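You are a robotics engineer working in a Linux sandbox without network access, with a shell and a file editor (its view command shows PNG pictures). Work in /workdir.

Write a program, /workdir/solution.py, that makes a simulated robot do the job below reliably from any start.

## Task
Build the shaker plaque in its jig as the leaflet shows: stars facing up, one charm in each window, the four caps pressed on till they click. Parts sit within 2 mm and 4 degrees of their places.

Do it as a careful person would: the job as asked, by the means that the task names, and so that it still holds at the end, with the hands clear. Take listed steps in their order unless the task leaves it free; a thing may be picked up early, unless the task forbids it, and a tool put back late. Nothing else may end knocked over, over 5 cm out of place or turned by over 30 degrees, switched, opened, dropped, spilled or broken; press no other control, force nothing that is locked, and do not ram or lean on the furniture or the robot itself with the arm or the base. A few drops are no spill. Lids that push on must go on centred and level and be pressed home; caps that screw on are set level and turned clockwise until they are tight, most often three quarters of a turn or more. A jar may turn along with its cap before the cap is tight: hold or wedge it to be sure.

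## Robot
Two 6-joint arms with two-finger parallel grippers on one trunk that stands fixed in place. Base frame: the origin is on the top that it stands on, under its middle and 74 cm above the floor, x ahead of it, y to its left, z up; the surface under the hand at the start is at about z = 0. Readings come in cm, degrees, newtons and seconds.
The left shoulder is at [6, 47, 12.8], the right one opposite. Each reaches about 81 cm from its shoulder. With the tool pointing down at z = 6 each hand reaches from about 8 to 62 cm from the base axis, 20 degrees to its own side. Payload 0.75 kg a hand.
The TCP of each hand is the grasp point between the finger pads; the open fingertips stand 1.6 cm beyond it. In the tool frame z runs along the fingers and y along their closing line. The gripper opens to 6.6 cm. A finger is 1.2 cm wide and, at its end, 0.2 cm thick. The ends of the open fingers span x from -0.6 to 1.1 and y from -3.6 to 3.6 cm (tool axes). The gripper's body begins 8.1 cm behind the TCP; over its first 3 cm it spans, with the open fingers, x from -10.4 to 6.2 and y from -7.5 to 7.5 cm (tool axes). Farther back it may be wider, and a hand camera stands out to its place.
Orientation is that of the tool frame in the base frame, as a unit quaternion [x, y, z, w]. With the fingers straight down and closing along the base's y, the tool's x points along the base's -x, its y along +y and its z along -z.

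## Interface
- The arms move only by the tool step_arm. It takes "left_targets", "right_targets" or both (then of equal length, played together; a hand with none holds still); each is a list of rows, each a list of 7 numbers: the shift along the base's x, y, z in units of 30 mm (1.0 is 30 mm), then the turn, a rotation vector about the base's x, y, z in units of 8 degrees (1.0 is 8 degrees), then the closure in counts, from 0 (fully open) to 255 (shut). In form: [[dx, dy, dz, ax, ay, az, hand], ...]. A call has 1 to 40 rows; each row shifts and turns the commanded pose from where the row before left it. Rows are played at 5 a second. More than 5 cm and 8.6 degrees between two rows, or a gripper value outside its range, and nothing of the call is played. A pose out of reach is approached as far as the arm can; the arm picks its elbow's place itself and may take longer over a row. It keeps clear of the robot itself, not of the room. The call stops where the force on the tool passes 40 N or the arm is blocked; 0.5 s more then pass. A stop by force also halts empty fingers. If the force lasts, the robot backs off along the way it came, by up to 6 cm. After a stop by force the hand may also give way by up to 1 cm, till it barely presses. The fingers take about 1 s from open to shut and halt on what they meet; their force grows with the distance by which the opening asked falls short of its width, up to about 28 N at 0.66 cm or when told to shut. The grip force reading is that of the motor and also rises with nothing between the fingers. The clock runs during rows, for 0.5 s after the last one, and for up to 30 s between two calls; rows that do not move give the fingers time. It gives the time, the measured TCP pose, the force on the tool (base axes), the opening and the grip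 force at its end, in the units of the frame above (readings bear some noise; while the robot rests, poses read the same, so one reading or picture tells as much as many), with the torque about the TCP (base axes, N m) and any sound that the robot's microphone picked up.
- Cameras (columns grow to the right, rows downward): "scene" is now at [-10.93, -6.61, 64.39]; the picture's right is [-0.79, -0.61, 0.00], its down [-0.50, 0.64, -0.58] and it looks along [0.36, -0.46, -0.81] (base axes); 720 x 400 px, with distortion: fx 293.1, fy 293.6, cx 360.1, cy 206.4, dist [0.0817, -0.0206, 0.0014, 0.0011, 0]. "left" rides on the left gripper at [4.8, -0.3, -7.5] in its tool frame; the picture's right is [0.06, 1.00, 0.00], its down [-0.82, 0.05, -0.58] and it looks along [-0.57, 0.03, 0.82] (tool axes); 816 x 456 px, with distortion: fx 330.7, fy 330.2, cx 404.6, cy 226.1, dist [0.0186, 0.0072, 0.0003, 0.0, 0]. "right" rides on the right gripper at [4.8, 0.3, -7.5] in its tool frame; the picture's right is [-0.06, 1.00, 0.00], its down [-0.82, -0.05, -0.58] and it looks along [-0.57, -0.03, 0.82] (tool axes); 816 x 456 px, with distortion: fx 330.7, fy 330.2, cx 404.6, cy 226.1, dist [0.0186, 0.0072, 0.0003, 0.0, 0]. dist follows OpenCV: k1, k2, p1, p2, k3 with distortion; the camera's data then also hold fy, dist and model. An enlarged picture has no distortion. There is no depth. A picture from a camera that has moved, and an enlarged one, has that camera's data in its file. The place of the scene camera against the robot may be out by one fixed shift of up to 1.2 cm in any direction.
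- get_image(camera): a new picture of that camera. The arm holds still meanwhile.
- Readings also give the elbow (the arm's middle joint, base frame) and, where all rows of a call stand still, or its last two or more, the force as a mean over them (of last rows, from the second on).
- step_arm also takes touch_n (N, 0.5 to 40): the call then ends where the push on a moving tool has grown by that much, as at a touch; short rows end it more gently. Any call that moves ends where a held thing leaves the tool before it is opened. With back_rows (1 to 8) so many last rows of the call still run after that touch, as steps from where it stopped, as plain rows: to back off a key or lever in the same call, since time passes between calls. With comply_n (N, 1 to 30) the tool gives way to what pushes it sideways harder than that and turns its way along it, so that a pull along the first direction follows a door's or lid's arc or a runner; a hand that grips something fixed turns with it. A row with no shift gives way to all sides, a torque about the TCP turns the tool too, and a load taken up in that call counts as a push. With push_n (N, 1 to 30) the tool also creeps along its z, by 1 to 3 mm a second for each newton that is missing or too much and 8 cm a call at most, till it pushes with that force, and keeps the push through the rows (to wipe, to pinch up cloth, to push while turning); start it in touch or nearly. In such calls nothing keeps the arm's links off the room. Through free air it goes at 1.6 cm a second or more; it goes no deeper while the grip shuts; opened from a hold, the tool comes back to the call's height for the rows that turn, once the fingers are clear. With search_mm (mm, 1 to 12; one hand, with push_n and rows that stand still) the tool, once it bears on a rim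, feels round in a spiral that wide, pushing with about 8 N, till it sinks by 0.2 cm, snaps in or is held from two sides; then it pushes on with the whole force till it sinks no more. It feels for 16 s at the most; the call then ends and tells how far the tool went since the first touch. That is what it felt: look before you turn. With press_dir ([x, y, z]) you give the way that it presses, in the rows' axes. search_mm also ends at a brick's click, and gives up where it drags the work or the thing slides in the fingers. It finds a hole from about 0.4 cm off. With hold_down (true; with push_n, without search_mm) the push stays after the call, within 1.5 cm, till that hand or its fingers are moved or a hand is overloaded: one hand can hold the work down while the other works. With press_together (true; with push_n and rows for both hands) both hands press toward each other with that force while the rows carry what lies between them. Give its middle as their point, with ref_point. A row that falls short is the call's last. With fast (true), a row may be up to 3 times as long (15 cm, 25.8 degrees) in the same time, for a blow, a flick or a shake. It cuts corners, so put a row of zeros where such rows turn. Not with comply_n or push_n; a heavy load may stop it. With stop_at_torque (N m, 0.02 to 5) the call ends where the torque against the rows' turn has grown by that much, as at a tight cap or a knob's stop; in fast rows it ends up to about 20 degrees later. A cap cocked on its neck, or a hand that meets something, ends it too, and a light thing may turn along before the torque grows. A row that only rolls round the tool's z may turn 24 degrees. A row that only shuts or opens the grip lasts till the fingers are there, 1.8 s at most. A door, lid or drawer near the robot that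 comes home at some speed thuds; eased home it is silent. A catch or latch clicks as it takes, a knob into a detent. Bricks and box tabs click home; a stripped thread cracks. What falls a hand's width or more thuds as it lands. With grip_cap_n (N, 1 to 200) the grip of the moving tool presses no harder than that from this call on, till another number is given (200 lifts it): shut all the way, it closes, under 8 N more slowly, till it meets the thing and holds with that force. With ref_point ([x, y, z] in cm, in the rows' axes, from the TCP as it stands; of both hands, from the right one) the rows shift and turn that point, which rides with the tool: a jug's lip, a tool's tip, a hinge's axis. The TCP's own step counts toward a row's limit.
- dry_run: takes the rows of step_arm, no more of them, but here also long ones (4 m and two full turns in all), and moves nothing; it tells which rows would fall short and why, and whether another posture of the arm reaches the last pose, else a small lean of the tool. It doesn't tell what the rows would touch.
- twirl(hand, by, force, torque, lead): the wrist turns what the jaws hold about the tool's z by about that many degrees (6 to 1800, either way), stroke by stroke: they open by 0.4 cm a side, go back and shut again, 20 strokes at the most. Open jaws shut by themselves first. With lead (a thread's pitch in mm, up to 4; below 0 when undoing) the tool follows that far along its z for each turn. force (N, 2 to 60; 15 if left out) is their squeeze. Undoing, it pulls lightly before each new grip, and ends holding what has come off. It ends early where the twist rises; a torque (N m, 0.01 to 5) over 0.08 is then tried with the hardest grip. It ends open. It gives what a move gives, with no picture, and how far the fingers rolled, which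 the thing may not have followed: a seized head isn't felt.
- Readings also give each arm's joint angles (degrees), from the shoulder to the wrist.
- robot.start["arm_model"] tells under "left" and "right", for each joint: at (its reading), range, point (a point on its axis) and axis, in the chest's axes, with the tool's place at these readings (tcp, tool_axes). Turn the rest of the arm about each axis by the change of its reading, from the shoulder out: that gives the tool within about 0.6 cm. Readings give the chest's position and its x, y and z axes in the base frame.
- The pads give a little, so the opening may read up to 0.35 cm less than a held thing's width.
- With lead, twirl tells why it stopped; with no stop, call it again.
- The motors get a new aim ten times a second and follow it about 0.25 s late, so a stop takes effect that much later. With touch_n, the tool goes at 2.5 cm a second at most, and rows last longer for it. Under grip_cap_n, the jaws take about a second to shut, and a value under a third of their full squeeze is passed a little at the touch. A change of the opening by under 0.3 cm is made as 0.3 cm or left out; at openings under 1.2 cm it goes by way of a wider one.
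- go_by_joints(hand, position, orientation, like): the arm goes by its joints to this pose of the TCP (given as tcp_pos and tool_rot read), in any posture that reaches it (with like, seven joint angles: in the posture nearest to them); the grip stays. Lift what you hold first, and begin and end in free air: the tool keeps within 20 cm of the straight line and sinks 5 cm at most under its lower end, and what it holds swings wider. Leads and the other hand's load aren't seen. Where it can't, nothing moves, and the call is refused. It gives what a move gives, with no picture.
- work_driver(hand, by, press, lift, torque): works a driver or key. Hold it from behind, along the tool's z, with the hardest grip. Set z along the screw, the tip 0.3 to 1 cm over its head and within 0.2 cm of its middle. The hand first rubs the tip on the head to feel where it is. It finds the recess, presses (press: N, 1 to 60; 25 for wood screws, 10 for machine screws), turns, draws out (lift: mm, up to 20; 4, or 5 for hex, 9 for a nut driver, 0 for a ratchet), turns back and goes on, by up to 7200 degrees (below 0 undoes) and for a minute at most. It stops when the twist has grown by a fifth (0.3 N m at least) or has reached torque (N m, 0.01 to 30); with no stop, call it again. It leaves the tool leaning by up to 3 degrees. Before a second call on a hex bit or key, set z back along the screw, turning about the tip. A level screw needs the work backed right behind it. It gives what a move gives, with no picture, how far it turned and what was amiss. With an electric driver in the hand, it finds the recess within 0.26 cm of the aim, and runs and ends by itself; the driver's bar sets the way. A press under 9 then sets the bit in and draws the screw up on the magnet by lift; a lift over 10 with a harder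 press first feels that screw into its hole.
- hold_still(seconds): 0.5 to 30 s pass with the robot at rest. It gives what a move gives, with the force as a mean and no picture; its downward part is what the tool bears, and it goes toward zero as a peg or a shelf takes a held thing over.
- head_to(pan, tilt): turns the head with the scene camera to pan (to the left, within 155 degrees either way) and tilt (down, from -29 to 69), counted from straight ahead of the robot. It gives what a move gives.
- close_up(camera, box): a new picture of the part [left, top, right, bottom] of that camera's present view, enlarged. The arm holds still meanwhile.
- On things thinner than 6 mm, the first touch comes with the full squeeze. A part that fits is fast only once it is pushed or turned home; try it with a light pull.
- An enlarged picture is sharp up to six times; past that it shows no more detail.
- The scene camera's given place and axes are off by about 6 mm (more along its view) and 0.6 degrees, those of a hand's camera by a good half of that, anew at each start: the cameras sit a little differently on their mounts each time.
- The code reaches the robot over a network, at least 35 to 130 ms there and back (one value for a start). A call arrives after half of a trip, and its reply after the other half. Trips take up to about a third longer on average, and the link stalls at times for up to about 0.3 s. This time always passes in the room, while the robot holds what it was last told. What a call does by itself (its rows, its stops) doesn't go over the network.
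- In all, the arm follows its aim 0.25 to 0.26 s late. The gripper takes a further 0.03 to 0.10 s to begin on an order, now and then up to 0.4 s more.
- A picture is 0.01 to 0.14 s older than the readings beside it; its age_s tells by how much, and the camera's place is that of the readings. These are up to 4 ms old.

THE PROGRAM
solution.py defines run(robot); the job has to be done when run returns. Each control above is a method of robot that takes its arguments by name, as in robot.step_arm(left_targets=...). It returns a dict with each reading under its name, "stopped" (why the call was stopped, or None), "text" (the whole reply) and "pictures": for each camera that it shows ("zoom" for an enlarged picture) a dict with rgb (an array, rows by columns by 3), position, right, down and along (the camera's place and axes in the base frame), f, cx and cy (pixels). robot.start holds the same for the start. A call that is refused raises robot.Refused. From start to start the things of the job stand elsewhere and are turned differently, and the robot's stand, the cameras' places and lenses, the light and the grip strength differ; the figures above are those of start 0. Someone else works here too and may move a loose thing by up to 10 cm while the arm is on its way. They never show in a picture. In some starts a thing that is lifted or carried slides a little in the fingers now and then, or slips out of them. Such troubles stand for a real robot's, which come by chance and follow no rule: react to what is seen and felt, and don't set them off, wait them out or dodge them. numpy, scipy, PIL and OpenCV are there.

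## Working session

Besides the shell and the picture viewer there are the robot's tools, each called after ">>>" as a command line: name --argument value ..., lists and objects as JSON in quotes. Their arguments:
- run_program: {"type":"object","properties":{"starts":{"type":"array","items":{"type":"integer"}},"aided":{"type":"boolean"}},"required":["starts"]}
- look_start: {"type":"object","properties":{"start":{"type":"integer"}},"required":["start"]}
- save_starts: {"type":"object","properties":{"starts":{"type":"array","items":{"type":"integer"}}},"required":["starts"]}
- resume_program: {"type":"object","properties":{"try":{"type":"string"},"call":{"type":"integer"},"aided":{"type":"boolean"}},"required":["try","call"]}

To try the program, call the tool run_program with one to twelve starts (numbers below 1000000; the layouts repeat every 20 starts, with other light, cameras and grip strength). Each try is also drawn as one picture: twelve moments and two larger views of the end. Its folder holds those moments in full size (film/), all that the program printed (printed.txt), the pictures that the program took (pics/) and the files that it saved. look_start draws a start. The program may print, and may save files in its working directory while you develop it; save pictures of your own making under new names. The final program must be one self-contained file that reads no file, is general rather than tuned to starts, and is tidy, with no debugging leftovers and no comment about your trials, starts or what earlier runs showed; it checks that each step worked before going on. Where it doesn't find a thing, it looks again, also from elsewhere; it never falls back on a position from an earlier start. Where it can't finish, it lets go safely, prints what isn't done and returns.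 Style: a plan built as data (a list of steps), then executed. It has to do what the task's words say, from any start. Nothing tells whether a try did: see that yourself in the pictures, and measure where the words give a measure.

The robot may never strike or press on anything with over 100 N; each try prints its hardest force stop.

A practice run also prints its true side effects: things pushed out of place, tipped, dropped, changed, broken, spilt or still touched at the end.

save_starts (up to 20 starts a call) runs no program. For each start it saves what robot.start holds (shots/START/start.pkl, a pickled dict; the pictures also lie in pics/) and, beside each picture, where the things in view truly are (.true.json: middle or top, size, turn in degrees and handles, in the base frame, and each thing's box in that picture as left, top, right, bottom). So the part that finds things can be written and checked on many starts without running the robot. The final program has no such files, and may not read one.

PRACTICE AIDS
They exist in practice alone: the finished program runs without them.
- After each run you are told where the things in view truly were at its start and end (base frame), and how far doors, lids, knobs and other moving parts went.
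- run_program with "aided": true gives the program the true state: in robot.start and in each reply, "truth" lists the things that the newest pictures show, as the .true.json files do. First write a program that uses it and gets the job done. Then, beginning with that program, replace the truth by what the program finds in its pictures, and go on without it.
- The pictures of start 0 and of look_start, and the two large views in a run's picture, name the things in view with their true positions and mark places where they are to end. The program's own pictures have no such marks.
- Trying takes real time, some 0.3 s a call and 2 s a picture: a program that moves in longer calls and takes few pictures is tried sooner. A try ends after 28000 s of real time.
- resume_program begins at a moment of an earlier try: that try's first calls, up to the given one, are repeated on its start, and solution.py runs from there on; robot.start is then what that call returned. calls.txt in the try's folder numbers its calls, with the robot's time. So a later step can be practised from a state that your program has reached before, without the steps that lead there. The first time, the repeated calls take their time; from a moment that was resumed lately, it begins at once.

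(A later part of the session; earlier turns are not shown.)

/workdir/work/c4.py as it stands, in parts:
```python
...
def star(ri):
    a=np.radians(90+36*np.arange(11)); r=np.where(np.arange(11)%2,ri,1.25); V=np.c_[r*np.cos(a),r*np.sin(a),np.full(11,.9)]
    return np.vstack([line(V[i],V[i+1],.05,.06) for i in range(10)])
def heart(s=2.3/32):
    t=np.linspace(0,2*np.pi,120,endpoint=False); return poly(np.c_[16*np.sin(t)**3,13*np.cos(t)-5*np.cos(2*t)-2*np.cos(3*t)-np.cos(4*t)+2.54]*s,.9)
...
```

>>> run_program --starts '[220,221,222,223,224,225,226,227,228,229]'

```text
start 220: the program ran to its end; ended at 744 s after 488 calls; force stops 0; side effects: none; picture: runs/049_start220/film.png
truly, at the start (base frame, cm): starry backing board middle [38.2, -23.8, 1.6], turned -93.0 degrees; thick spacer frame middle [20.9, -43.8, 1.9], turned -90.0 degrees; clear pane middle [30.2, -43.4, 1.6], turned -95.0 degrees; teal front frame middle [39.2, -43.5, 1.6], turned -86.0 degrees; yellow star charm middle [44.6, -19.7, 0.5], turned -59.0 degrees; red heart charm middle [18.5, -8.8, 0.5], turned -78.0 degrees; pink disc charm middle [35.9, -10.8, 0.5], turned 73.0 degrees; brass press cap middle [40.2, -12.4, 0.7], turned -60.0 degrees; brass press cap middle [19.6, -29.6, 0.7], turned 78.0 degrees; brass press cap middle [34.1, -6.2, 0.7], turned 103.0 degrees; brass press cap middle [26.2, -1.0, 0.7], turned 68.0 degrees; keeper bar middle [38.9, 49.7, 0.5], turned -90.0 degrees; washi stand leaflet middle [58.3, 29.8, 13.3], turned -90.0 degrees; iron stand base middle [28.9, 29.7, 5.1], turned -90.0 degrees; wooden spindle middle [39.9, 20.8, 3.7], turned 90.0 degrees; plaque back middle [27.9, -23.2, 2.8], turned -90.0 degrees
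truly, at the end (base frame, cm): starry backing board middle [27.8, -23.3, 2.2], turned -90.0 degrees; thick spacer frame middle [27.9, -23.3, 2.8], turned -90.0 degrees; clear pane middle [27.8, -23.2, 3.5], turned -90.0 degrees; teal front frame middle [27.9, -23.3, 3.8], turned -90.0 degrees; yellow star charm middle [27.9, -19.4, 2.8], turned -90.0 degrees; red heart charm middle [27.7, -23.3, 2.8], turned -90.0 degrees; pink disc charm middle [27.8, -27.3, 2.8], turned 73.0 degrees; brass press cap middle [29.4, -16.4, 4.7], turned -59.0 degrees; brass press cap middle [26.2, -16.4, 4.7], turned 77.0 degrees; brass press cap middle [26.3, -30.2, 4.7], turned 103.0 degrees; brass press cap middle [29.5, -30.2, 4.7], turned 68.0 degrees; keeper bar middle [38.9, 49.7, 0.5], turned -90.0 degrees; orange dotty washi roll middle [29.9, 44.3, 0.8], turned 127.0 degrees; teal dotty washi roll middle [29.9, 52.2, 0.8], turned -122.0 degrees; green dotty washi roll middle [21.9, 44.3, 0.8], turned -159.0 degrees; washi stand leaflet middle [58.3, 29.8, 13.3], turned -90.0 degrees
Setback: the star charm is not where it should be
The plaque is built.

start 221: the program ran to its end; ended at 746 s after 486 calls; force stops 0; side effects: none; picture: runs/049_start221/film.png
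truly, at the start (base frame, cm): starry backing board middle [38.0, -23.6, 1.6], turned -89.0 degrees; thick spacer frame middle [20.9, -43.7, 1.9], turned -90.0 degrees; clear pane middle [29.5, -43.6, 1.6], turned -97.0 degrees; teal front frame middle [38.2, -43.3, 1.6], turned -88.0 degrees; yellow star charm middle [45.4, -2.7, 0.5], turned 159.0 degrees; red heart charm middle [18.8, -3.2, 0.5], turned -54.0 degrees; pink disc charm middle [43.8, -8.5, 0.5], turned -138.0 degrees; brass press cap middle [35.6, -7.1, 0.7], turned -50.0 degrees; brass press cap middle [30.7, -2.9, 0.7], turned -56.0 degrees; brass press cap middle [39.5, -13.2, 0.7], turned 105.0 degrees; brass press cap middle [4.2, -19.8, 0.7], turned 99.0 degrees; yellow dotty washi roll middle [29.9, 7.3, 0.8], turned 164.0 degrees; red dotty washi roll middle [21.9, 7.3, 0.8], turned 90.0 degrees; thumb nut middle [38.9, 10.8, 0.7], turned 90.0 degrees; blue dotty washi roll middle [29.9, 15.3, 0.8], turned -85.0 degrees; pink dotty washi roll middle [21.9, 15.3, 0.8], turned -11.0 degrees
truly, at the end (base frame, cm): starry backing board middle [27.9, -23.4, 2.2], turned -90.0 degrees; thick spacer frame middle [27.9, -23.4, 2.8], turned -90.0 degrees; clear pane middle [27.9, -23.3, 3.5], turned -90.0 degrees; teal front frame middle [27.8, -23.3, 3.8], turned -90.0 degrees; yellow star charm middle [27.7, -19.4, 2.8], turned 126.0 degrees; red heart charm middle [27.9, -23.4, 2.8], turned -90.0 degrees; pink disc charm middle [27.9, -27.3, 2.8], turned -133.0 degrees; brass press cap middle [29.5, -16.4, 4.7], turned -52.0 degrees; brass press cap middle [26.3, -30.2, 4.7], turned -62.0 degrees; brass press cap middle [26.3, -16.4, 4.7], turned 103.0 degrees; brass press cap middle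 [29.5, -30.2, 4.7], turned 97.0 degrees; shaker plaque leaflet middle [58.3, -33.6, 13.3], turned -89.0 degrees; plaque back middle [27.9, -23.3, 2.8], turned -90.0 degrees; washi stand leaflet middle [58.3, 29.8, 13.3], turned -90.0 degrees
Setback: the disc charm is not where it should be
Setback: the fingers did not take hold of the clear pane
The plaque is built.

start 222: the program ran to its end; ended at 782 s after 494 calls; force stops 0; side effects: none; picture: runs/049_start222/film.png
truly, at the start (base frame, cm): starry backing board middle [38.9, -23.2, 1.6], turned -90.0 degrees; thick spacer frame middle [20.9, -43.7, 1.9], turned -90.0 degrees; clear pane middle [29.9, -43.7, 1.6], turned -90.0 degrees; teal front frame middle [38.9, -43.7, 1.6], turned -90.0 degrees; yellow star charm middle [10.7, -24.2, 0.5], turned 39.0 degrees; red heart charm middle [10.6, -7.3, 0.5], turned -79.0 degrees; pink disc charm middle [3.1, -17.3, 0.5], turned -138.0 degrees; brass press cap middle [11.8, -18.6, 0.7], turned 8.0 degrees; brass press cap middle [41.0, -0.3, 0.7], turned -76.0 degrees; brass press cap middle [35.1, -9.9, 0.7], turned -35.0 degrees; brass press cap middle [20.6, -22.0, 0.7], turned -6.0 degrees; yellow dotty washi roll middle [29.9, 7.3, 0.8], turned 164.0 degrees; red dotty washi roll middle [21.9, 7.3, 0.8], turned 90.0 degrees; thumb nut middle [38.9, 10.8, 0.7], turned 90.0 degrees; blue dotty washi roll middle [29.9, 15.3, 0.8], turned -85.0 degrees; pink dotty washi roll middle [21.9, 15.3, 0.8], turned -11.0 degrees
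truly, at the end (base frame, cm): starry backing board middle [27.9, -23.3, 2.2], turned -90.0 degrees; thick spacer frame middle [27.9, -23.3, 2.8], turned -90.0 degrees; clear pane middle [27.9, -23.4, 3.5], turned -90.0 degrees; teal front frame middle [27.9, -23.2, 3.8], turned -90.0 degrees; yellow star charm middle [27.8, -19.2, 2.8], turned 53.0 degrees; red heart charm middle [27.9, -23.3, 2.8], turned -90.0 degrees; pink disc charm middle [27.8, -27.4, 2.8], turned -139.0 degrees; brass press cap middle [26.3, -30.2, 4.7], turned 8.0 degrees; brass press cap middle [29.5, -30.2, 4.7], turned -75.0 degrees; brass press cap middle [29.5, -16.4, 4.7], turned -35.0 degrees; brass press cap middle [26.3, -16.4, 4.7], turned -8.0 degrees; shaker plaque leaflet middle [54.9, -39.4, 13.3], turned -85.0 degrees; plaque back middle [27.9, -23.3, 2.8], turned -90.0 degrees; washi stand leaflet middle [58.3, 29.8, 13.3], turned -90.0 degrees
The plaque is built.

start 223: the program ran to its end; ended at 724 s after 475 calls; force stops 0; side effects: none; picture: runs/049_start223/film.png
truly, at the start (base frame, cm): starry backing board middle [38.5, -23.7, 1.6], turned -90.0 degrees; thick spacer frame middle [20.9, -43.7, 1.9], turned -90.0 degrees; clear pane middle [29.9, -43.5, 1.6], turned -91.0 degrees; teal front frame middle [38.1, -43.8, 1.6], turned -92.0 degrees; yellow star charm middle [29.6, 1.3, 0.5], turned 115.0 degrees; red heart charm middle [24.1, 1.8, 0.5], turned -116.0 degrees; pink disc charm middle [12.3, -20.9, 0.5], turned -107.0 degrees; brass press cap middle [19.3, -31.2, 0.7], turned -27.0 degrees; brass press cap middle [29.0, -7.9, 0.7], turned -161.0 degrees; brass press cap middle [34.2, -8.4, 0.7], turned 138.0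 degrees; brass press cap middle [20.4, -20.0, 0.7], turned 81.0 degrees; keeper bar middle [38.9, 49.8, 0.5], turned -90.0 degrees; orange dotty washi roll middle [29.9, 44.3, 0.8], turned 127.0 degrees; teal dotty washi roll middle [29.9, 52.3, 0.8], turned -122.0 degrees; plaque back middle [27.9, -23.2, 2.8], turned -90.0 degrees; shaker plaque leaflet middle [53.7, -39.4, 13.3], turned -89.0 degrees
truly, at the end (base frame, cm): starry backing board middle [27.9, -23.3, 2.2], turned -90.0 degrees; thick spacer frame middle [27.9, -23.4, 2.8], turned -90.0 degrees; clear pane middle [27.9, -23.2, 3.5], turned -90.0 degrees; teal front frame middle [27.9, -23.3, 3.8], turned -90.0 degrees; yellow star charm middle [27.8, -19.4, 2.8], turned 127.0 degrees; red heart charm middle [27.8, -23.4, 2.8], turned -90.0 degrees; pink disc charm middle [27.8, -27.4, 2.8], turned -107.0 degrees; brass press cap middle [26.2, -16.4, 4.7], turned -28.0 degrees; brass press cap middle [29.5, -30.2, 4.7], turned -162.0 degrees; brass press cap middle [29.4, -16.4, 4.7], turned 137.0 degrees; brass press cap middle [26.3, -30.2, 4.7], turned 80.0 degrees; keeper bar middle [38.9, 49.8, 0.5], turned -90.0 degrees; orange dotty washi roll middle [29.9, 44.3, 0.8], turned 127.0 degrees; teal dotty washi roll middle [29.9, 52.3, 0.8], turned -122.0 degrees; green dotty washi roll middle [21.9, 44.3, 0.8], turned -159.0 degrees; washi stand leaflet middle [58.3, 29.8, 13.3], turned -90.0 degrees
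The plaque is built.

start 224: the program ran to its end; ended at 915 s after 554 calls; force stops 0; side effects: none; picture: runs/049_start224/film.png
truly, at the start (base frame, cm): starry backing board middle [38.9, -23.2, 1.6], turned -90.0 degrees; thick spacer frame middle [20.9, -43.7, 1.9], turned -90.0 degrees; clear pane middle [29.0, -43.2, 1.6], turned -90.0 degrees; teal front frame middle [38.9, -43.7, 1.6], turned -90.0 degrees; yellow star charm middle [19.0, -19.3, 0.5], turned 57.0 degrees; red heart charm middle [30.0, -9.3, 0.5], turned -120.0 degrees; pink disc charm middle [41.4, -2.7, 0.5], turned 47.0 degrees; brass press cap middle [32.5, -1.8, 0.7], turned 172.0 degrees; brass press cap middle [37.4, -9.3, 0.7], turned 152.0 degrees; brass press cap middle [21.0, -13.7, 0.7], turned -74.0 degrees; brass press cap middle [14.8, -34.9, 0.7], turned -104.0 degrees; keeper bar middle [38.9, 49.8, 0.5], turned -90.0 degrees; orange dotty washi roll middle [29.9, 44.3, 0.8], turned 127.0 degrees; plaque back middle [27.9, -23.2, 2.8], turned -90.0 degrees; washi stand leaflet middle [58.3, 29.8, 13.3], turned -90.0 degrees; green dotty washi roll middle [21.9, 44.3, 0.8], turned -159.0 degrees
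truly, at the end (base frame, cm): starry backing board middle [27.9, -23.2, 2.2], turned -90.0 degrees; thick spacer frame middle [28.0, -23.2, 2.8], turned -90.0 degrees; clear pane middle [28.0, -23.2, 3.5], turned -90.0 degrees; teal front frame middle [28.0, -23.2, 3.8], turned -90.0 degrees; yellow star charm middle [28.0, -19.2, 2.8], turned 54.0 degrees; red heart charm middle [28.0, -23.1, 2.8], turned -90.0 degrees; pink disc charm middle [28.0, -27.3, 2.8], turned 47.0 degrees; brass press cap middle [29.6, -30.2, 4.7], turned 176.0 degrees; brass press cap middle [26.4, -30.2, 4.7], turned 150.0 degrees; brass press cap middle [29.6, -16.4, 4.7], turned -76.0 degrees; brass press cap middle [26.4, -16.4, 4.7], turned -104.0 degrees; keeper bar middle [38.9, 49.8, 0.5], turned -90.0 degrees; orange dotty washi roll middle [29.9, 44.3, 0.8], turned 127.0 degrees; teal dotty washi roll middle [29.9, 52.3, 0.8], turned -122.0 degrees; washi stand leaflet middle [58.3, 29.8, 13.3], turned -90.0 degrees; green dotty washi roll middle [21.9, 44.3, 0.8], turned -159.0 degrees
Setback: the star charm is not where it should be
The plaque is built.

start 225: the program ran to its end; ended at 754 s after 485 calls; force stops 0; side effects: none; picture: runs/049_start225/film.png
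truly, at the start (base frame, cm): starry backing board middle [39.2, -23.2, 1.6], turned -83.0 degrees; thick spacer frame middle [20.9, -43.7, 1.9], turned -90.0 degrees; clear pane middle [29.8, -44.1, 1.6], turned -93.0 degrees; teal front frame middle [39.7, -44.2, 1.6], turned -92.0 degrees; yellow star charm middle [38.7, -10.9, 0.5], turned -28.0 degrees; red heart charm middle [19.0, -4.4, 0.5], turned -120.0 degrees; pink disc charm middle [15.0, -32.1, 0.5], turned -120.0 degrees; brass press cap middle [19.7, -24.0, 0.7], turned 117.0 degrees; brass press cap middle [13.4, -16.1, 0.7], turned -62.0 degrees; brass press cap middle [33.6, -11.0, 0.7], turned -50.0 degrees; brass press cap middle [25.2, 1.9, 0.7], turned -76.0 degrees; keeper bar middle [38.9, 49.8, 0.5], turned -90.0 degrees; orange dotty washi roll middle [29.9, 44.3, 0.8], turned 127.0 degrees; plaque back middle [27.9, -23.2, 2.8], turned -90.0 degrees; washi stand leaflet middle [58.3, 29.8, 13.3], turned -90.0 degrees; iron stand base middle [28.9, 29.8, 5.1], turned -90.0 degrees
truly, at the end (base frame, cm): starry backing board middle [27.9, -23.3, 2.2], turned -90.0 degrees; thick spacer frame middle [27.9, -23.3, 2.8], turned -90.0 degrees; clear pane middle [27.9, -23.3, 3.5], turned -90.0 degrees; teal front frame middle [27.9, -23.3, 3.8], turned -90.0 degrees; yellow star charm middle [27.9, -19.1, 2.8], turned -19.0 degrees; red heart charm middle [27.9, -23.3, 2.8], turned -90.0 degrees; pink disc charm middle [27.9, -27.2, 2.8], turned -121.0 degrees; brass press cap middle [26.3, -16.4, 4.7], turned 117.0 degrees; brass press cap middle [26.3, -30.2, 4.7], turned -63.0 degrees; brass press cap middle [29.5, -16.4, 4.7], turned -52.0 degrees; brass press cap middle [29.5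, -30.2, 4.7], turned -79.0 degrees; keeper bar middle [38.9, 49.8, 0.5], turned -90.0 degrees; orange dotty washi roll middle [29.9, 44.3, 0.8], turned 127.0 degrees; teal dotty washi roll middle [29.9, 52.3, 0.8], turned -122.0 degrees; washi stand leaflet middle [58.3, 29.8, 13.3], turned -90.0 degrees; green dotty washi roll middle [21.9, 44.3, 0.8], turned -159.0 degrees
Setback: the star charm is not where it should be
The plaque is built.

start 226: the program ran to its end; ended at 773 s after 482 calls; force stops 0; side effects: none; picture: runs/049_start226/film.png
truly, at the start (base frame, cm): starry backing board middle [38.0, -24.0, 1.6], turned -92.0 degrees; thick spacer frame middle [20.9, -43.7, 1.9], turned -90.0 degrees; clear pane middle [29.9, -44.0, 1.6], turned -86.0 degrees; teal front frame middle [39.4, -43.6, 1.6], turned -96.0 degrees; yellow star charm middle [30.7, -6.2, 0.5], turned 8.0 degrees; red heart charm middle [9.8, -5.6, 0.5], turned -93.0 degrees; pink disc charm middle [6.9, -19.9, 0.5], turned -177.0 degrees; brass press cap middle [36.9, -11.7, 0.7], turned 146.0 degrees; brass press cap middle [24.2, -2.4, 0.7], turned 5.0 degrees; brass press cap middle [16.1, 10.5, 0.7], turned -34.0 degrees; brass press cap middle [15.3, -23.8, 0.7], turned -18.0 degrees; keeper bar middle [38.9, 49.8, 0.5], turned -90.0 degrees; orange dotty washi roll middle [29.9, 44.3, 0.8], turned 127.0 degrees; teal dotty washi roll middle [29.9, 52.3, 0.8], turned -122.0 degrees; green dotty washi roll middle [21.9, 44.3, 0.8], turned -159.0 degrees; washi stand leaflet middle [58.3, 29.8, 13.3], turned -90.0 degrees
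truly, at the end (base frame, cm): starry backing board middle [27.9, -23.2, 2.2], turned -90.0 degrees; thick spacer frame middle [27.9, -23.3, 2.8], turned -90.0 degrees; clear pane middle [27.9, -23.2, 3.5], turned -90.0 degrees; teal front frame middle [27.9, -23.2, 3.8], turned -90.0 degrees; yellow star charm middle [28.0, -19.1, 2.8], turned -18.0 degrees; red heart charm middle [27.8, -23.3, 2.8], turned -90.0 degrees; pink disc charm middle [27.8, -27.4, 2.8], turned -177.0 degrees; brass press cap middle [26.2, -16.4, 4.7], turned 145.0 degrees; brass press cap middle [26.3, -30.2, 4.7], turned 4.0 degrees; brass press cap middle [29.5, -30.2, 4.7], turned -35.0 degrees; brass press cap middle [29.4, -16.4, 4.7], turned -20.0 degrees; keeper bar middle [38.9, 49.8, 0.5], turned -90.0 degrees; orange dotty washi roll middle [29.9, 44.3, 0.8], turned 127.0 degrees; teal dotty washi roll middle [29.9, 52.3, 0.8], turned -122.0 degrees; green dotty washi roll middle [21.9, 44.3, 0.8], turned -159.0 degrees; washi stand leaflet middle [58.3, 29.8, 13.3], turned -90.0 degrees
The plaque is built.

start 227: the program ran to its end; ended at 710 s after 457 calls; force stops 0; side effects: none; picture: runs/049_start227/film.png
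truly, at the start (base frame, cm): starry backing board middle [38.9, -23.2, 1.6], turned -90.0 degrees; thick spacer frame middle [20.9, -43.8, 1.9], turned -90.0 degrees; clear pane middle [30.2, -43.5, 1.6], turned -90.0 degrees; teal front frame middle [39.6, -44.4, 1.6], turned -87.0 degrees; yellow star charm middle [12.8, -27.4, 0.5], turned -128.0 degrees; red heart charm middle [28.7, -9.0, 0.5], turned -65.0 degrees; pink disc charm middle [13.4, -32.7, 0.5], turned 116.0 degrees; brass press cap middle [38.2, -9.3, 0.7], turned -78.0 degrees; brass press cap middle [34.7, -4.7, 0.7], turned 126.0 degrees; brass press cap middle [14.7, -11.5, 0.7], turned 155.0 degrees; brass press cap middle [39.2, -1.1, 0.7], turned -166.0 degrees; keeper bar middle [38.9, 49.7, 0.5], turned -90.0 degrees; orange dotty washi roll middle [29.9, 44.3, 0.8], turned 127.0 degrees; teal dotty washi roll middle [29.9, 52.2, 0.8], turned -122.0 degrees; washi stand leaflet middle [58.3, 29.8, 13.3], turned -90.0 degrees; plaque back middle [27.9, -23.2, 2.8], turned -90.0 degrees
truly, at the end (base frame, cm): starry backing board middle [27.9, -23.4, 2.2], turned -90.0 degrees; thick spacer frame middle [27.9, -23.4, 2.8], turned -90.0 degrees; clear pane middle [27.9, -23.2, 3.5], turned -90.0 degrees; teal front frame middle [27.9, -23.3, 3.8], turned -90.0 degrees; yellow star charm middle [28.0, -19.6, 2.8], turned -162.0 degrees; red heart charm middle [27.9, -23.4, 2.8], turned -90.0 degrees; pink disc charm middle [27.9, -27.4, 2.8], turned 119.0 degrees; brass press cap middle [26.2, -16.4, 4.7], turned -76.0 degrees; brass press cap middle [29.4, -16.4, 4.7], turned 128.0 degrees; brass press cap middle [26.2, -30.2, 4.7], turned 153.0 degrees; brass press cap middle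 [29.4, -30.2, 4.7], turned -164.0 degrees; keeper bar middle [38.9, 49.7, 0.5], turned -90.0 degrees; orange dotty washi roll middle [29.9, 44.3, 0.8], turned 127.0 degrees; teal dotty washi roll middle [29.9, 52.2, 0.8], turned -122.0 degrees; washi stand leaflet middle [58.3, 29.8, 13.3], turned -90.0 degrees; green dotty washi roll middle [21.9, 44.3, 0.8], turned -159.0 degrees
Setback: the arm stopped: stopped in row 11 (right hand): the held thing left the tool; the commanded pose is now the measured one
The plaque is built.

start 228: the program ran to its end; ended at 750 s after 475 calls; force stops 0; side effects: none; picture: runs/049_start228/film.png
truly, at the start (base frame, cm): starry backing board middle [43.9, -23.2, 1.6], turned -90.0 degrees; thick spacer frame middle [25.9, -43.8, 1.9], turned -90.0 degrees; clear pane middle [34.2, -44.2, 1.6], turned -89.0 degrees; teal front frame middle [44.2, -44.0, 1.6], turned -92.0 degrees; yellow star charm middle [31.5, -4.9, 0.5], turned 49.0 degrees; red heart charm middle [21.9, -2.4, 0.5], turned -126.0 degrees; pink disc charm middle [16.3, -14.7, 0.5], turned 22.0 degrees; brass press cap middle [46.9, 0.4, 0.7], turned -99.0 degrees; brass press cap middle [40.8, -6.8, 0.7], turned 7.0 degrees; brass press cap middle [23.1, -28.2, 0.7], turned -41.0 degrees; brass press cap middle [32.8, 0.6, 0.7], turned -67.0 degrees; red dotty washi roll middle [26.9, 7.2, 0.8], turned 90.0 degrees; yellow dotty washi roll middle [34.9, 7.2, 0.8], turned 164.0 degrees; pink dotty washi roll middle [26.9, 15.3, 0.8], turned -11.0 degrees; blue dotty washi roll middle [34.9, 15.2, 0.8], turned -85.0 degrees; thumb nut middle [43.9, 10.8, 0.7], turned 90.0 degrees
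truly, at the end (base frame, cm): starry backing board middle [32.9, -23.3, 2.2], turned -90.0 degrees; thick spacer frame middle [32.9, -23.3, 2.8], turned -90.0 degrees; clear pane middle [32.9, -23.3, 3.5], turned -90.0 degrees; teal front frame middle [32.9, -23.3, 3.8], turned -90.0 degrees; yellow star charm middle [32.8, -19.2, 2.8], turned 54.0 degrees; red heart charm middle [32.9, -23.3, 2.8], turned -90.0 degrees; pink disc charm middle [32.9, -27.3, 2.8], turned 22.0 degrees; brass press cap middle [34.4, -30.2, 4.7], turned -94.0 degrees; brass press cap middle [34.4, -16.4, 4.7], turned 6.0 degrees; brass press cap middle [31.2, -16.4, 4.7], turned -41.0 degrees; brass press cap middle [31.2, -30.2, 4.7], turned -67.0 degrees; plaque back middle [32.8, -23.3, 2.8], turned -90.0 degrees; washi stand leaflet middle [63.3, 29.8, 13.3], turned -90.0 degrees; shaker plaque leaflet middle [61.2, -33.0, 13.3], turned -89.0 degrees; keeper bar middle [43.9, 49.7, 0.5], turned -90.0 degrees
The plaque is built.

start 229: the program ran to its end; ended at 713 s after 477 calls; force stops 0; side effects: none; picture: runs/049_start229/film.png
truly, at the start (base frame, cm): starry backing board middle [38.9, -23.2, 1.6], turned -90.0 degrees; thick spacer frame middle [20.9, -43.7, 1.9], turned -90.0 degrees; clear pane middle [30.7, -43.4, 1.6], turned -89.0 degrees; teal front frame middle [38.9, -43.7, 1.6], turned -90.0 degrees; yellow star charm middle [36.4, -8.0, 0.5], turned 60.0 degrees; red heart charm middle [24.5, 0.0, 0.5], turned -92.0 degrees; pink disc charm middle [32.8, -2.7, 0.5], turned 29.0 degrees; brass press cap middle [13.1, -8.1, 0.7], turned -56.0 degrees; brass press cap middle [17.5, -21.4, 0.7], turned -127.0 degrees; brass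 press cap middle [23.9, -9.7, 0.7], turned -64.0 degrees; brass press cap middle [31.9, -7.5, 0.7], turned -20.0 degrees; keeper bar middle [38.9, 49.8, 0.5], turned -90.0 degrees; orange dotty washi roll middle [29.9, 44.3, 0.8], turned 127.0 degrees; teal dotty washi roll middle [29.9, 52.3, 0.8], turned -122.0 degrees; green dotty washi roll middle [21.9, 44.3, 0.8], turned -159.0 degrees; washi stand leaflet middle [58.3, 29.8, 13.3], turned -90.0 degrees
truly, at the end (base frame, cm): starry backing board middle [27.9, -23.3, 2.2], turned -90.0 degrees; thick spacer frame middle [27.8, -23.3, 2.8], turned -90.0 degrees; clear pane middle [27.9, -23.2, 3.5], turned -90.0 degrees; teal front frame middle [27.8, -23.3, 3.8], turned -89.0 degrees; yellow star charm middle [27.7, -19.1, 2.8], turned 54.0 degrees; red heart charm middle [27.9, -23.2, 2.8], turned -90.0 degrees; pink disc charm middle [27.8, -27.2, 2.8], turned 31.0 degrees; brass press cap middle [29.5, -30.2, 4.7], turned -56.0 degrees; brass press cap middle [26.2, -16.4, 4.7], turned -128.0 degrees; brass press cap middle [29.4, -16.4, 4.7], turned -65.0 degrees; brass press cap middle [26.3, -30.2, 4.7], turned -20.0 degrees; keeper bar middle [38.9, 49.8, 0.5], turned -90.0 degrees; orange dotty washi roll middle [29.9, 44.3, 0.8], turned 127.0 degrees; teal dotty washi roll middle [29.9, 52.3, 0.8], turned -122.0 degrees; green dotty washi roll middle [21.9, 44.3, 0.8], turned -159.0 degrees; washi stand leaflet middle [58.3, 29.8, 13.3], turned -90.0 degrees
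Setback: the disc charm is not where it should be
The plaque is built.
```

```bash
cd /workdir && cmp solution.py work/final_049.py && echo "solution.py == final_049" && grep -cE "note\(|truth|pickle|open\(" solution.py; ls runs/049_start220 runs/049_start220/film; cat > work/z49.py <<'PY'
import numpy as np
# end positions as reported: board, spacer, pane, front, star(+yaw), heart(+yaw), disc, caps
D={
220:[(27.8,-23.3),(27.9,-23.3),(27.8,-23.2),(27.9,-23.3),(27.9,-19.4,-90),(27.7,-23.3,-90),(27.8,-27.3),[(29.4,-16.4),(26.2,-16.4),(26.3,-30.2),(29.5,-30.2)]],
221:[(27.9,-23.4),(27.9,-23.4),(27.9,-23.3),(27.8,-23.3),(27.7,-19.4,126),(27.9,-23.4,-90),(27.9,-27.3),[(29.5,-16.4),(26.3,-30.2),(26.3,-16.4),(29.5,-30.2)]],
222:[(27.9,-23.3),(27.9,-23.3),(27.9,-23.4),(27.9,-23.2),(27.8,-19.2,53),(27.9,-23.3,-90),(27.8,-27.4),[(26.3,-30.2),(29.5,-30.2),(29.5,-16.4),(26.3,-16.4)]],
223:[(27.9,-23.3),(27.9,-23.4),(27.9,-23.2),(27.9,-23.3),(27.8,-19.4,127),(27.8,-23.4,-90),(27.8,-27.4),[(26.2,-16.4),(29.5,-30.2),(29.4,-16.4),(26.3,-30.2)]],
224:[(27.9,-23.2),(28.0,-23.2),(28.0,-23.2),(28.0,-23.2),(28.0,-19.2,54),(28.0,-23.1,-90),(28.0,-27.3),[(29.6,-30.2),(26.4,-30.2),(29.6,-16.4),(26.4,-16.4)]],
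225:[(27.9,-23.3),(27.9,-23.3),(27.9,-23.3),(27.9,-23.3),(27.9,-19.1,-19),(27.9,-23.3,-90),(27.9,-27.2),[(26.3,-16.4),(26.3,-30.2),(29.5,-16.4),(29.5,-30.2)]],
226:[(27.9,-23.2),(27.9,-23.3),(27.9,-23.2),(27.9,-23.2),(28.0,-19.1,-18),(27.8,-23.3,-90),(27.8,-27.4),[(26.2,-16.4),(26.3,-30.2),(29.5,-30.2),(29.4,-16.4)]],
227:[(27.9,-23.4),(27.9,-23.4),(27.9,-23.2),(27.9,-23.3),(28.0,-19.6,-162),(27.9,-23.4,-90),(27.9,-27.4),[(26.2,-16.4),(29.4,-16.4),(26.2,-30.2),(29.4,-30.2)]],
228:[(32.9,-23.3),(32.9,-23.3),(32.9,-23.3),(32.9,-23.3),(32.8,-19.2,54),(32.9,-23.3,-90),(32.9,-27.3),[(34.4,-30.2),(34.4,-16.4),(31.2,-16.4),(31.2,-30.2)]],
229:[(27.9,-23.3),(27.8,-23.3),(27.9,-23.2),(27.8,-23.3),(27.7,-19.1,54),(27.9,-23.2,-90),(27.8,-27.2),[(29.5,-30.2),(26.2,-16.4),(29.4,-16.4),(26.3,-30.2)]]}
print('mm off; by the posts | charms by the spacer window')
for s,d in D.items():
    back=np.mean(d[7],0); sp=np.array(d[1])
    a=np.radians(d[4][2]+90); star=np.array(d[4][:2])-0.12*np.array([np.cos(a),np.sin(a)])
    ch=[star-(0,4),np.array(d[5][:2]),np.array(d[6])+(0,4)]
    f=lambda p,q:round(10*float(np.linalg.norm(np.array(p)-q)),1)
    print(s,'layers',[f(p,back) for p in d[:4]],'charms',[f(p,back) for p in ch],'|',[f(p,sp) for p in ch],'star turn',(d[4][2]+90+36)%72-36,'heart',d[5][2]+90)
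PY
python work/z49.py
```

```text
solution.py == final_049
0
runs/049_start220:
calls.txt
film
film.png
pics
printed.txt
solution.py

runs/049_start220/film:
00_0s.png
01_36s.png
02_64s.png
03_101s.png
04_129s.png
05_185s.png
06_233s.png
07_323s.png
08_401s.png
09_557s.png
10_652s.png
11_744s.png
mm off; by the posts | charms by the spacer window
220 layers [0.5, 0.5, 1.1, 0.5] charms [1.2, 1.5, 0.5] | [1.6, 2.0, 1.0] star turn 0 heart 0
221 layers [1.0, 1.0, 0.0, 1.0] charms [1.1, 1.0, 0.0] | [1.2, 0.0, 1.0] star turn 0 heart 0
222 layers [0.0, 0.0, 1.0, 1.0] charms [0.3, 0.0, 1.4] | [0.3, 0.0, 1.4] star turn -1 heart 0
223 layers [0.5, 1.1, 1.1, 0.5] charms [0.5, 1.1, 1.1] | [0.7, 1.0, 1.0] star turn 1 heart 0
224 layers [1.4, 1.0, 1.0, 1.0] charms [1.0, 2.0, 0.0] | [1.2, 1.0, 1.0] star turn 0 heart 0
225 layers [0.0, 0.0, 0.0, 0.0] charms [0.9, 0.0, 1.0] | [0.9, 0.0, 1.0] star turn -1 heart 0
226 layers [1.1, 0.5, 1.1, 1.1] charms [1.4, 0.5, 1.1] | [1.1, 1.0, 1.4] star turn 0 heart 0
227 layers [1.4, 1.4, 1.4, 1.0] charms [2.5, 1.4, 1.4] | [1.1, 0.0, 0.0] star turn 0 heart 0
228 layers [1.0, 1.0, 1.0, 1.0] charms [1.0, 1.0, 1.0] | [0.3, 0.0, 0.0] star turn 0 heart 0
229 layers [0.5, 0.5, 1.1, 0.5] charms [1.4, 1.1, 1.1] | [1.3, 1.4, 1.0] star turn 0 heart 0
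```

View /workdir/runs/049_start227/film.png

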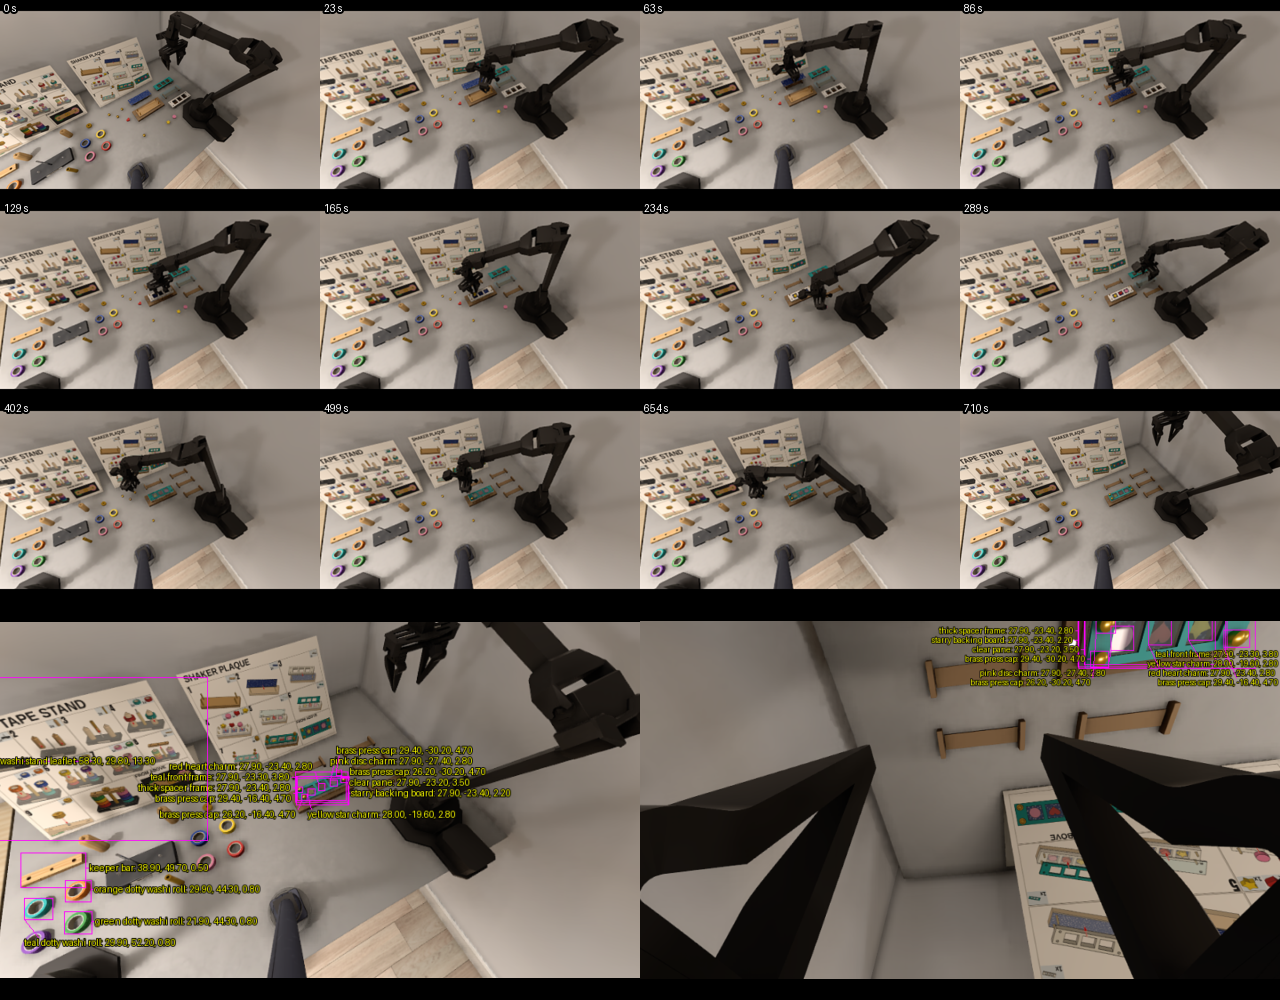

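```bash
cd /workdir && ls runs/049_start227/pics | grep png | sed -n '1,400p' | tr '\n' ' ' | cut -c1-1500; echo; grep -nE "left the tool|stopped" runs/049_start227/calls.txt | head; head -5 runs/049_start227/calls.txt | cut -c1-250; for s in 220 221 222 223 224 225 226 227 228 229; do echo $s $(ls runs/049_start$s/pics/*.png | wc -l) $(grep -ciE "click|snap" runs/049_start$s/calls.txt) $(grep -ciE "thud" runs/049_start$s/calls.txt); done
```

```text
000_left.png 000_right.png 000_scene.png 003_scene.png 004_zoom.png 005_zoom.png 006_zoom.png 007_zoom.png 010_right.png 012_right.png 015_right.png 018_right.png 020_right.png 023_right.png 026_right.png 029_right.png 030_zoom.png 031_zoom.png 034_right.png 053_right.png 054_zoom.png 055_zoom.png 059_right.png 063_right.png 065_right.png 066_zoom.png 068_zoom.png 072_right.png 086_right.png 087_zoom.png 088_zoom.png 094_right.png 095_zoom.png 096_zoom.png 099_right.png 100_zoom.png 101_zoom.png 109_right.png 112_right.png 113_zoom.png 116_right.png 117_zoom.png 128_right.png 129_zoom.png 130_right.png 131_zoom.png 136_right.png 137_zoom.png 143_right.png 144_zoom.png 148_right.png 149_zoom.png 152_right.png 153_zoom.png 165_right.png 166_zoom.png 167_right.png 168_zoom.png 171_right.png 172_zoom.png 178_right.png 179_zoom.png 182_right.png 183_zoom.png 187_right.png 188_zoom.png 198_right.png 199_zoom.png 200_right.png 201_zoom.png 206_right.png 207_zoom.png 214_right.png 215_zoom.png 217_right.png 218_zoom.png 220_right.png 221_zoom.png 223_right.png 224_zoom.png 226_right.png 227_zoom.png 228_zoom.png 231_right.png 245_right.png 246_zoom.png 249_right.png 250_zoom.png 253_right.png 254_zoom.png 261_right.png 263_right.png 264_zoom.png 265_zoom.png 268_right.png 282_right.png 283_zoom.png 291_right.png 292_zoom.png 295_right.png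 296_zoom.png 302_right.png 305_right.png 306_zoom.png 309_right.png 310_zoom.png 323_right.png 324_zoom.png 325_right.png 326_zoom.png 331_right.pn

1 1.8 s step_arm
2 3.0 s head_to
3 3.0 s get_image
4 3.1 s close_up
5 3.2 s close_up
220 168 0 0
221 169 0 0
222 170 0 0
223 162 0 0
224 180 0 0
225 172 0 0
226 164 0 0
227 158 0 0
228 162 0 0
229 168 0 0
```

```bash
cd /workdir && cat > work/m49.py <<'PY'
import glob,cv2,numpy as np,json
rows=[]
for s in range(220,230):
    fs=sorted(glob.glob(f'runs/049_start{s}/pics/*_right.png'))
    # the picture with the most blue (board just laid, seen from near) among the early ones, and the last picture
    def blue(f):
        im=cv2.imread(f).astype(int); return ((im[...,0]>im[...,2]+40)&(im[...,0]>im[...,1]+25)).sum()
    early=[f for f in fs[8:20]]
    z=sorted(glob.glob(f'runs/049_start{s}/pics/*_zoom.png'))
    a=max(early[3:],key=blue); b=fs[-1]
    t=[cv2.resize(cv2.imread(f),(408,228),interpolation=cv2.INTER_AREA) for f in (a,b)]
    cv2.putText(t[0],str(s),(5,20),0,0.7,(0,255,255),2)
    rows.append(np.hstack(t))
cv2.imwrite('work/v49.png',np.vstack([np.hstack(rows[i:i+2]) for i in range(0,10,2)]))
PY
python work/m49.py; cat runs/049_start22*/printed.txt | sort | uniq -c
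```

```text
      1 Setback: the arm stopped: stopped in row 11 (right hand): the held thing left the tool; the commanded pose is now the measured one
      2 Setback: the disc charm is not where it should be
      1 Setback: the fingers did not take hold of the clear pane
      3 Setback: the star charm is not where it should be
     10 The plaque is built.
```

View /workdir/work/v49.png

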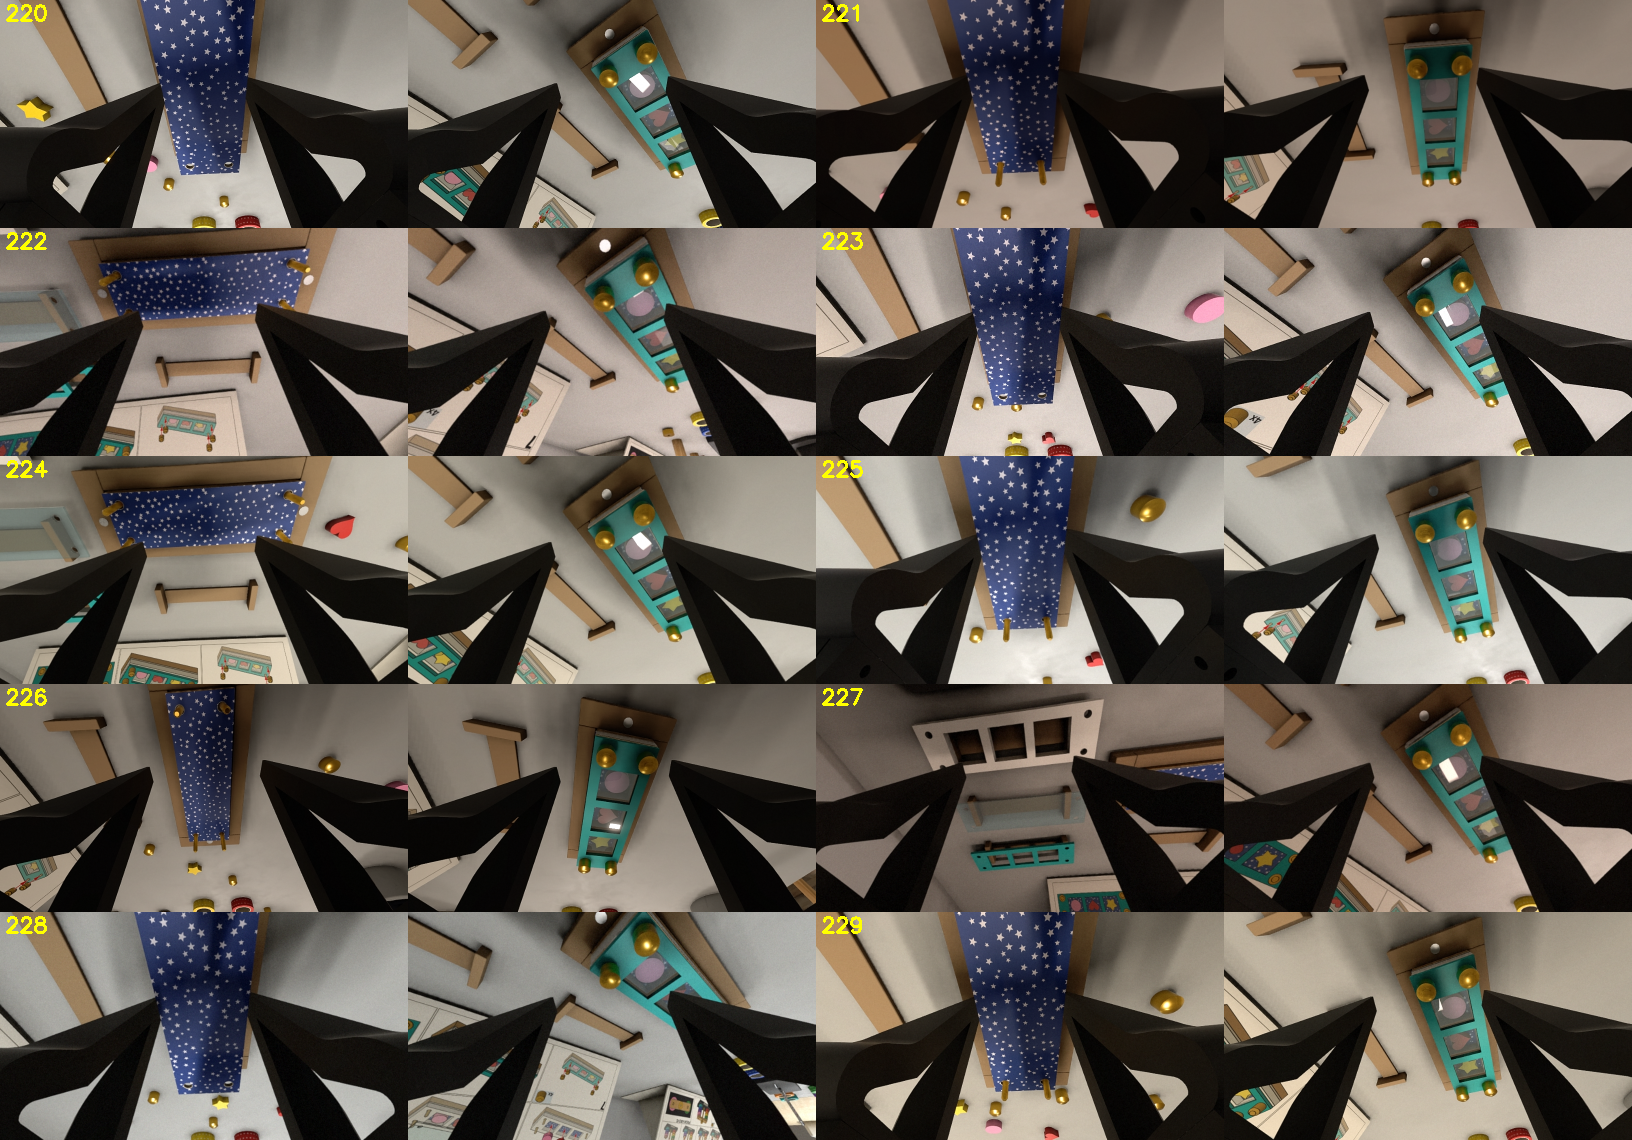

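```bash
cd /workdir && sed -n '60,150p' runs/049_start227/calls.txt | awk '{printf "%s:%s:%s  ",$1,$2,$4} NR%8==0{print ""}'; echo; python - <<'PY'
import glob,cv2,numpy as np,os
fs=[f for f in sorted(glob.glob('/workdir/runs/049_start227/pics/*_right.png')) if 50<int(os.path.basename(f)[:3])]
t=[]
for f in fs:
    im=cv2.resize(cv2.imread(f),(204,114),interpolation=cv2.INTER_AREA); cv2.putText(im,os.path.basename(f)[:3],(3,14),0,0.5,(0,255,255),1); t.append(im)
while len(t)%8: t.append(np.zeros_like(t[0]))
cv2.imwrite('/workdir/work/v227.png',np.vstack([np.hstack(t[i:i+8]) for i in range(0,len(t),8)])); print(len(fs))
PY
```

```text
60:89.8:dry_run  61:91.4:step_arm  62:92.8:step_arm  63:96.2:step_arm  64:99.5:step_arm  65:102.5:step_arm  66:104.8:step_arm  67:106.9:step_arm  
68:107.0:dry_run  69:111.0:step_arm  70:111.1:get_image  71:111.2:close_up  72:111.3:close_up  73:114.8:step_arm  74:118.2:step_arm  75:121.5:step_arm  
76:121.6:get_image  77:121.7:close_up  78:121.8:close_up  79:124.7:step_arm  80:126.9:step_arm  81:127.0:get_image  82:127.1:close_up  83:127.2:close_up  
84:128.7:step_arm  85:131.1:step_arm  86:133.4:step_arm  87:134.8:step_arm  88:136.2:step_arm  89:136.2:get_image  90:136.6:dry_run  91:140.0:step_arm  
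92:140.1:get_image  93:140.2:close_up  94:140.4:dry_run  95:142.2:step_arm  96:142.2:get_image  97:142.3:close_up  98:144.0:step_arm  99:147.3:step_arm  
100:150.7:step_arm  101:153.1:step_arm  102:155.1:step_arm  103:157.7:step_arm  104:157.7:dry_run  105:160.7:step_arm  106:160.8:get_image  107:160.9:close_up  
108:161.0:get_image  109:161.1:close_up  110:164.5:step_arm  111:167.9:step_arm  112:171.3:step_arm  113:171.3:get_image  114:171.4:close_up  115:173.9:step_arm  
116:175.6:step_arm  117:177.4:step_arm  118:179.5:step_arm  119:179.5:get_image  120:179.6:close_up  121:179.9:dry_run  122:185.3:step_arm  123:185.3:get_image  
124:185.5:close_up  125:185.7:dry_run  126:187.5:step_arm  127:187.5:get_image  128:187.7:close_up  129:189.6:step_arm  130:193.0:step_arm  131:196.4:step_arm  
132:199.7:step_arm  133:202.3:step_arm  134:204.3:step_arm  135:206.9:step_arm  136:206.9:dry_run  137:210.1:step_arm  138:210.2:get_image  139:210.3:close_up  
140:210.4:get_image  141:210.5:close_up  142:213.9:step_arm  143:217.3:step_arm  144:217.4:get_image  145:217.5:close_up  146:219.9:step_arm  147:222.4:step_arm  
148:224.4:step_arm  149:226.4:step_arm  150:226.5:get_image  
70
```

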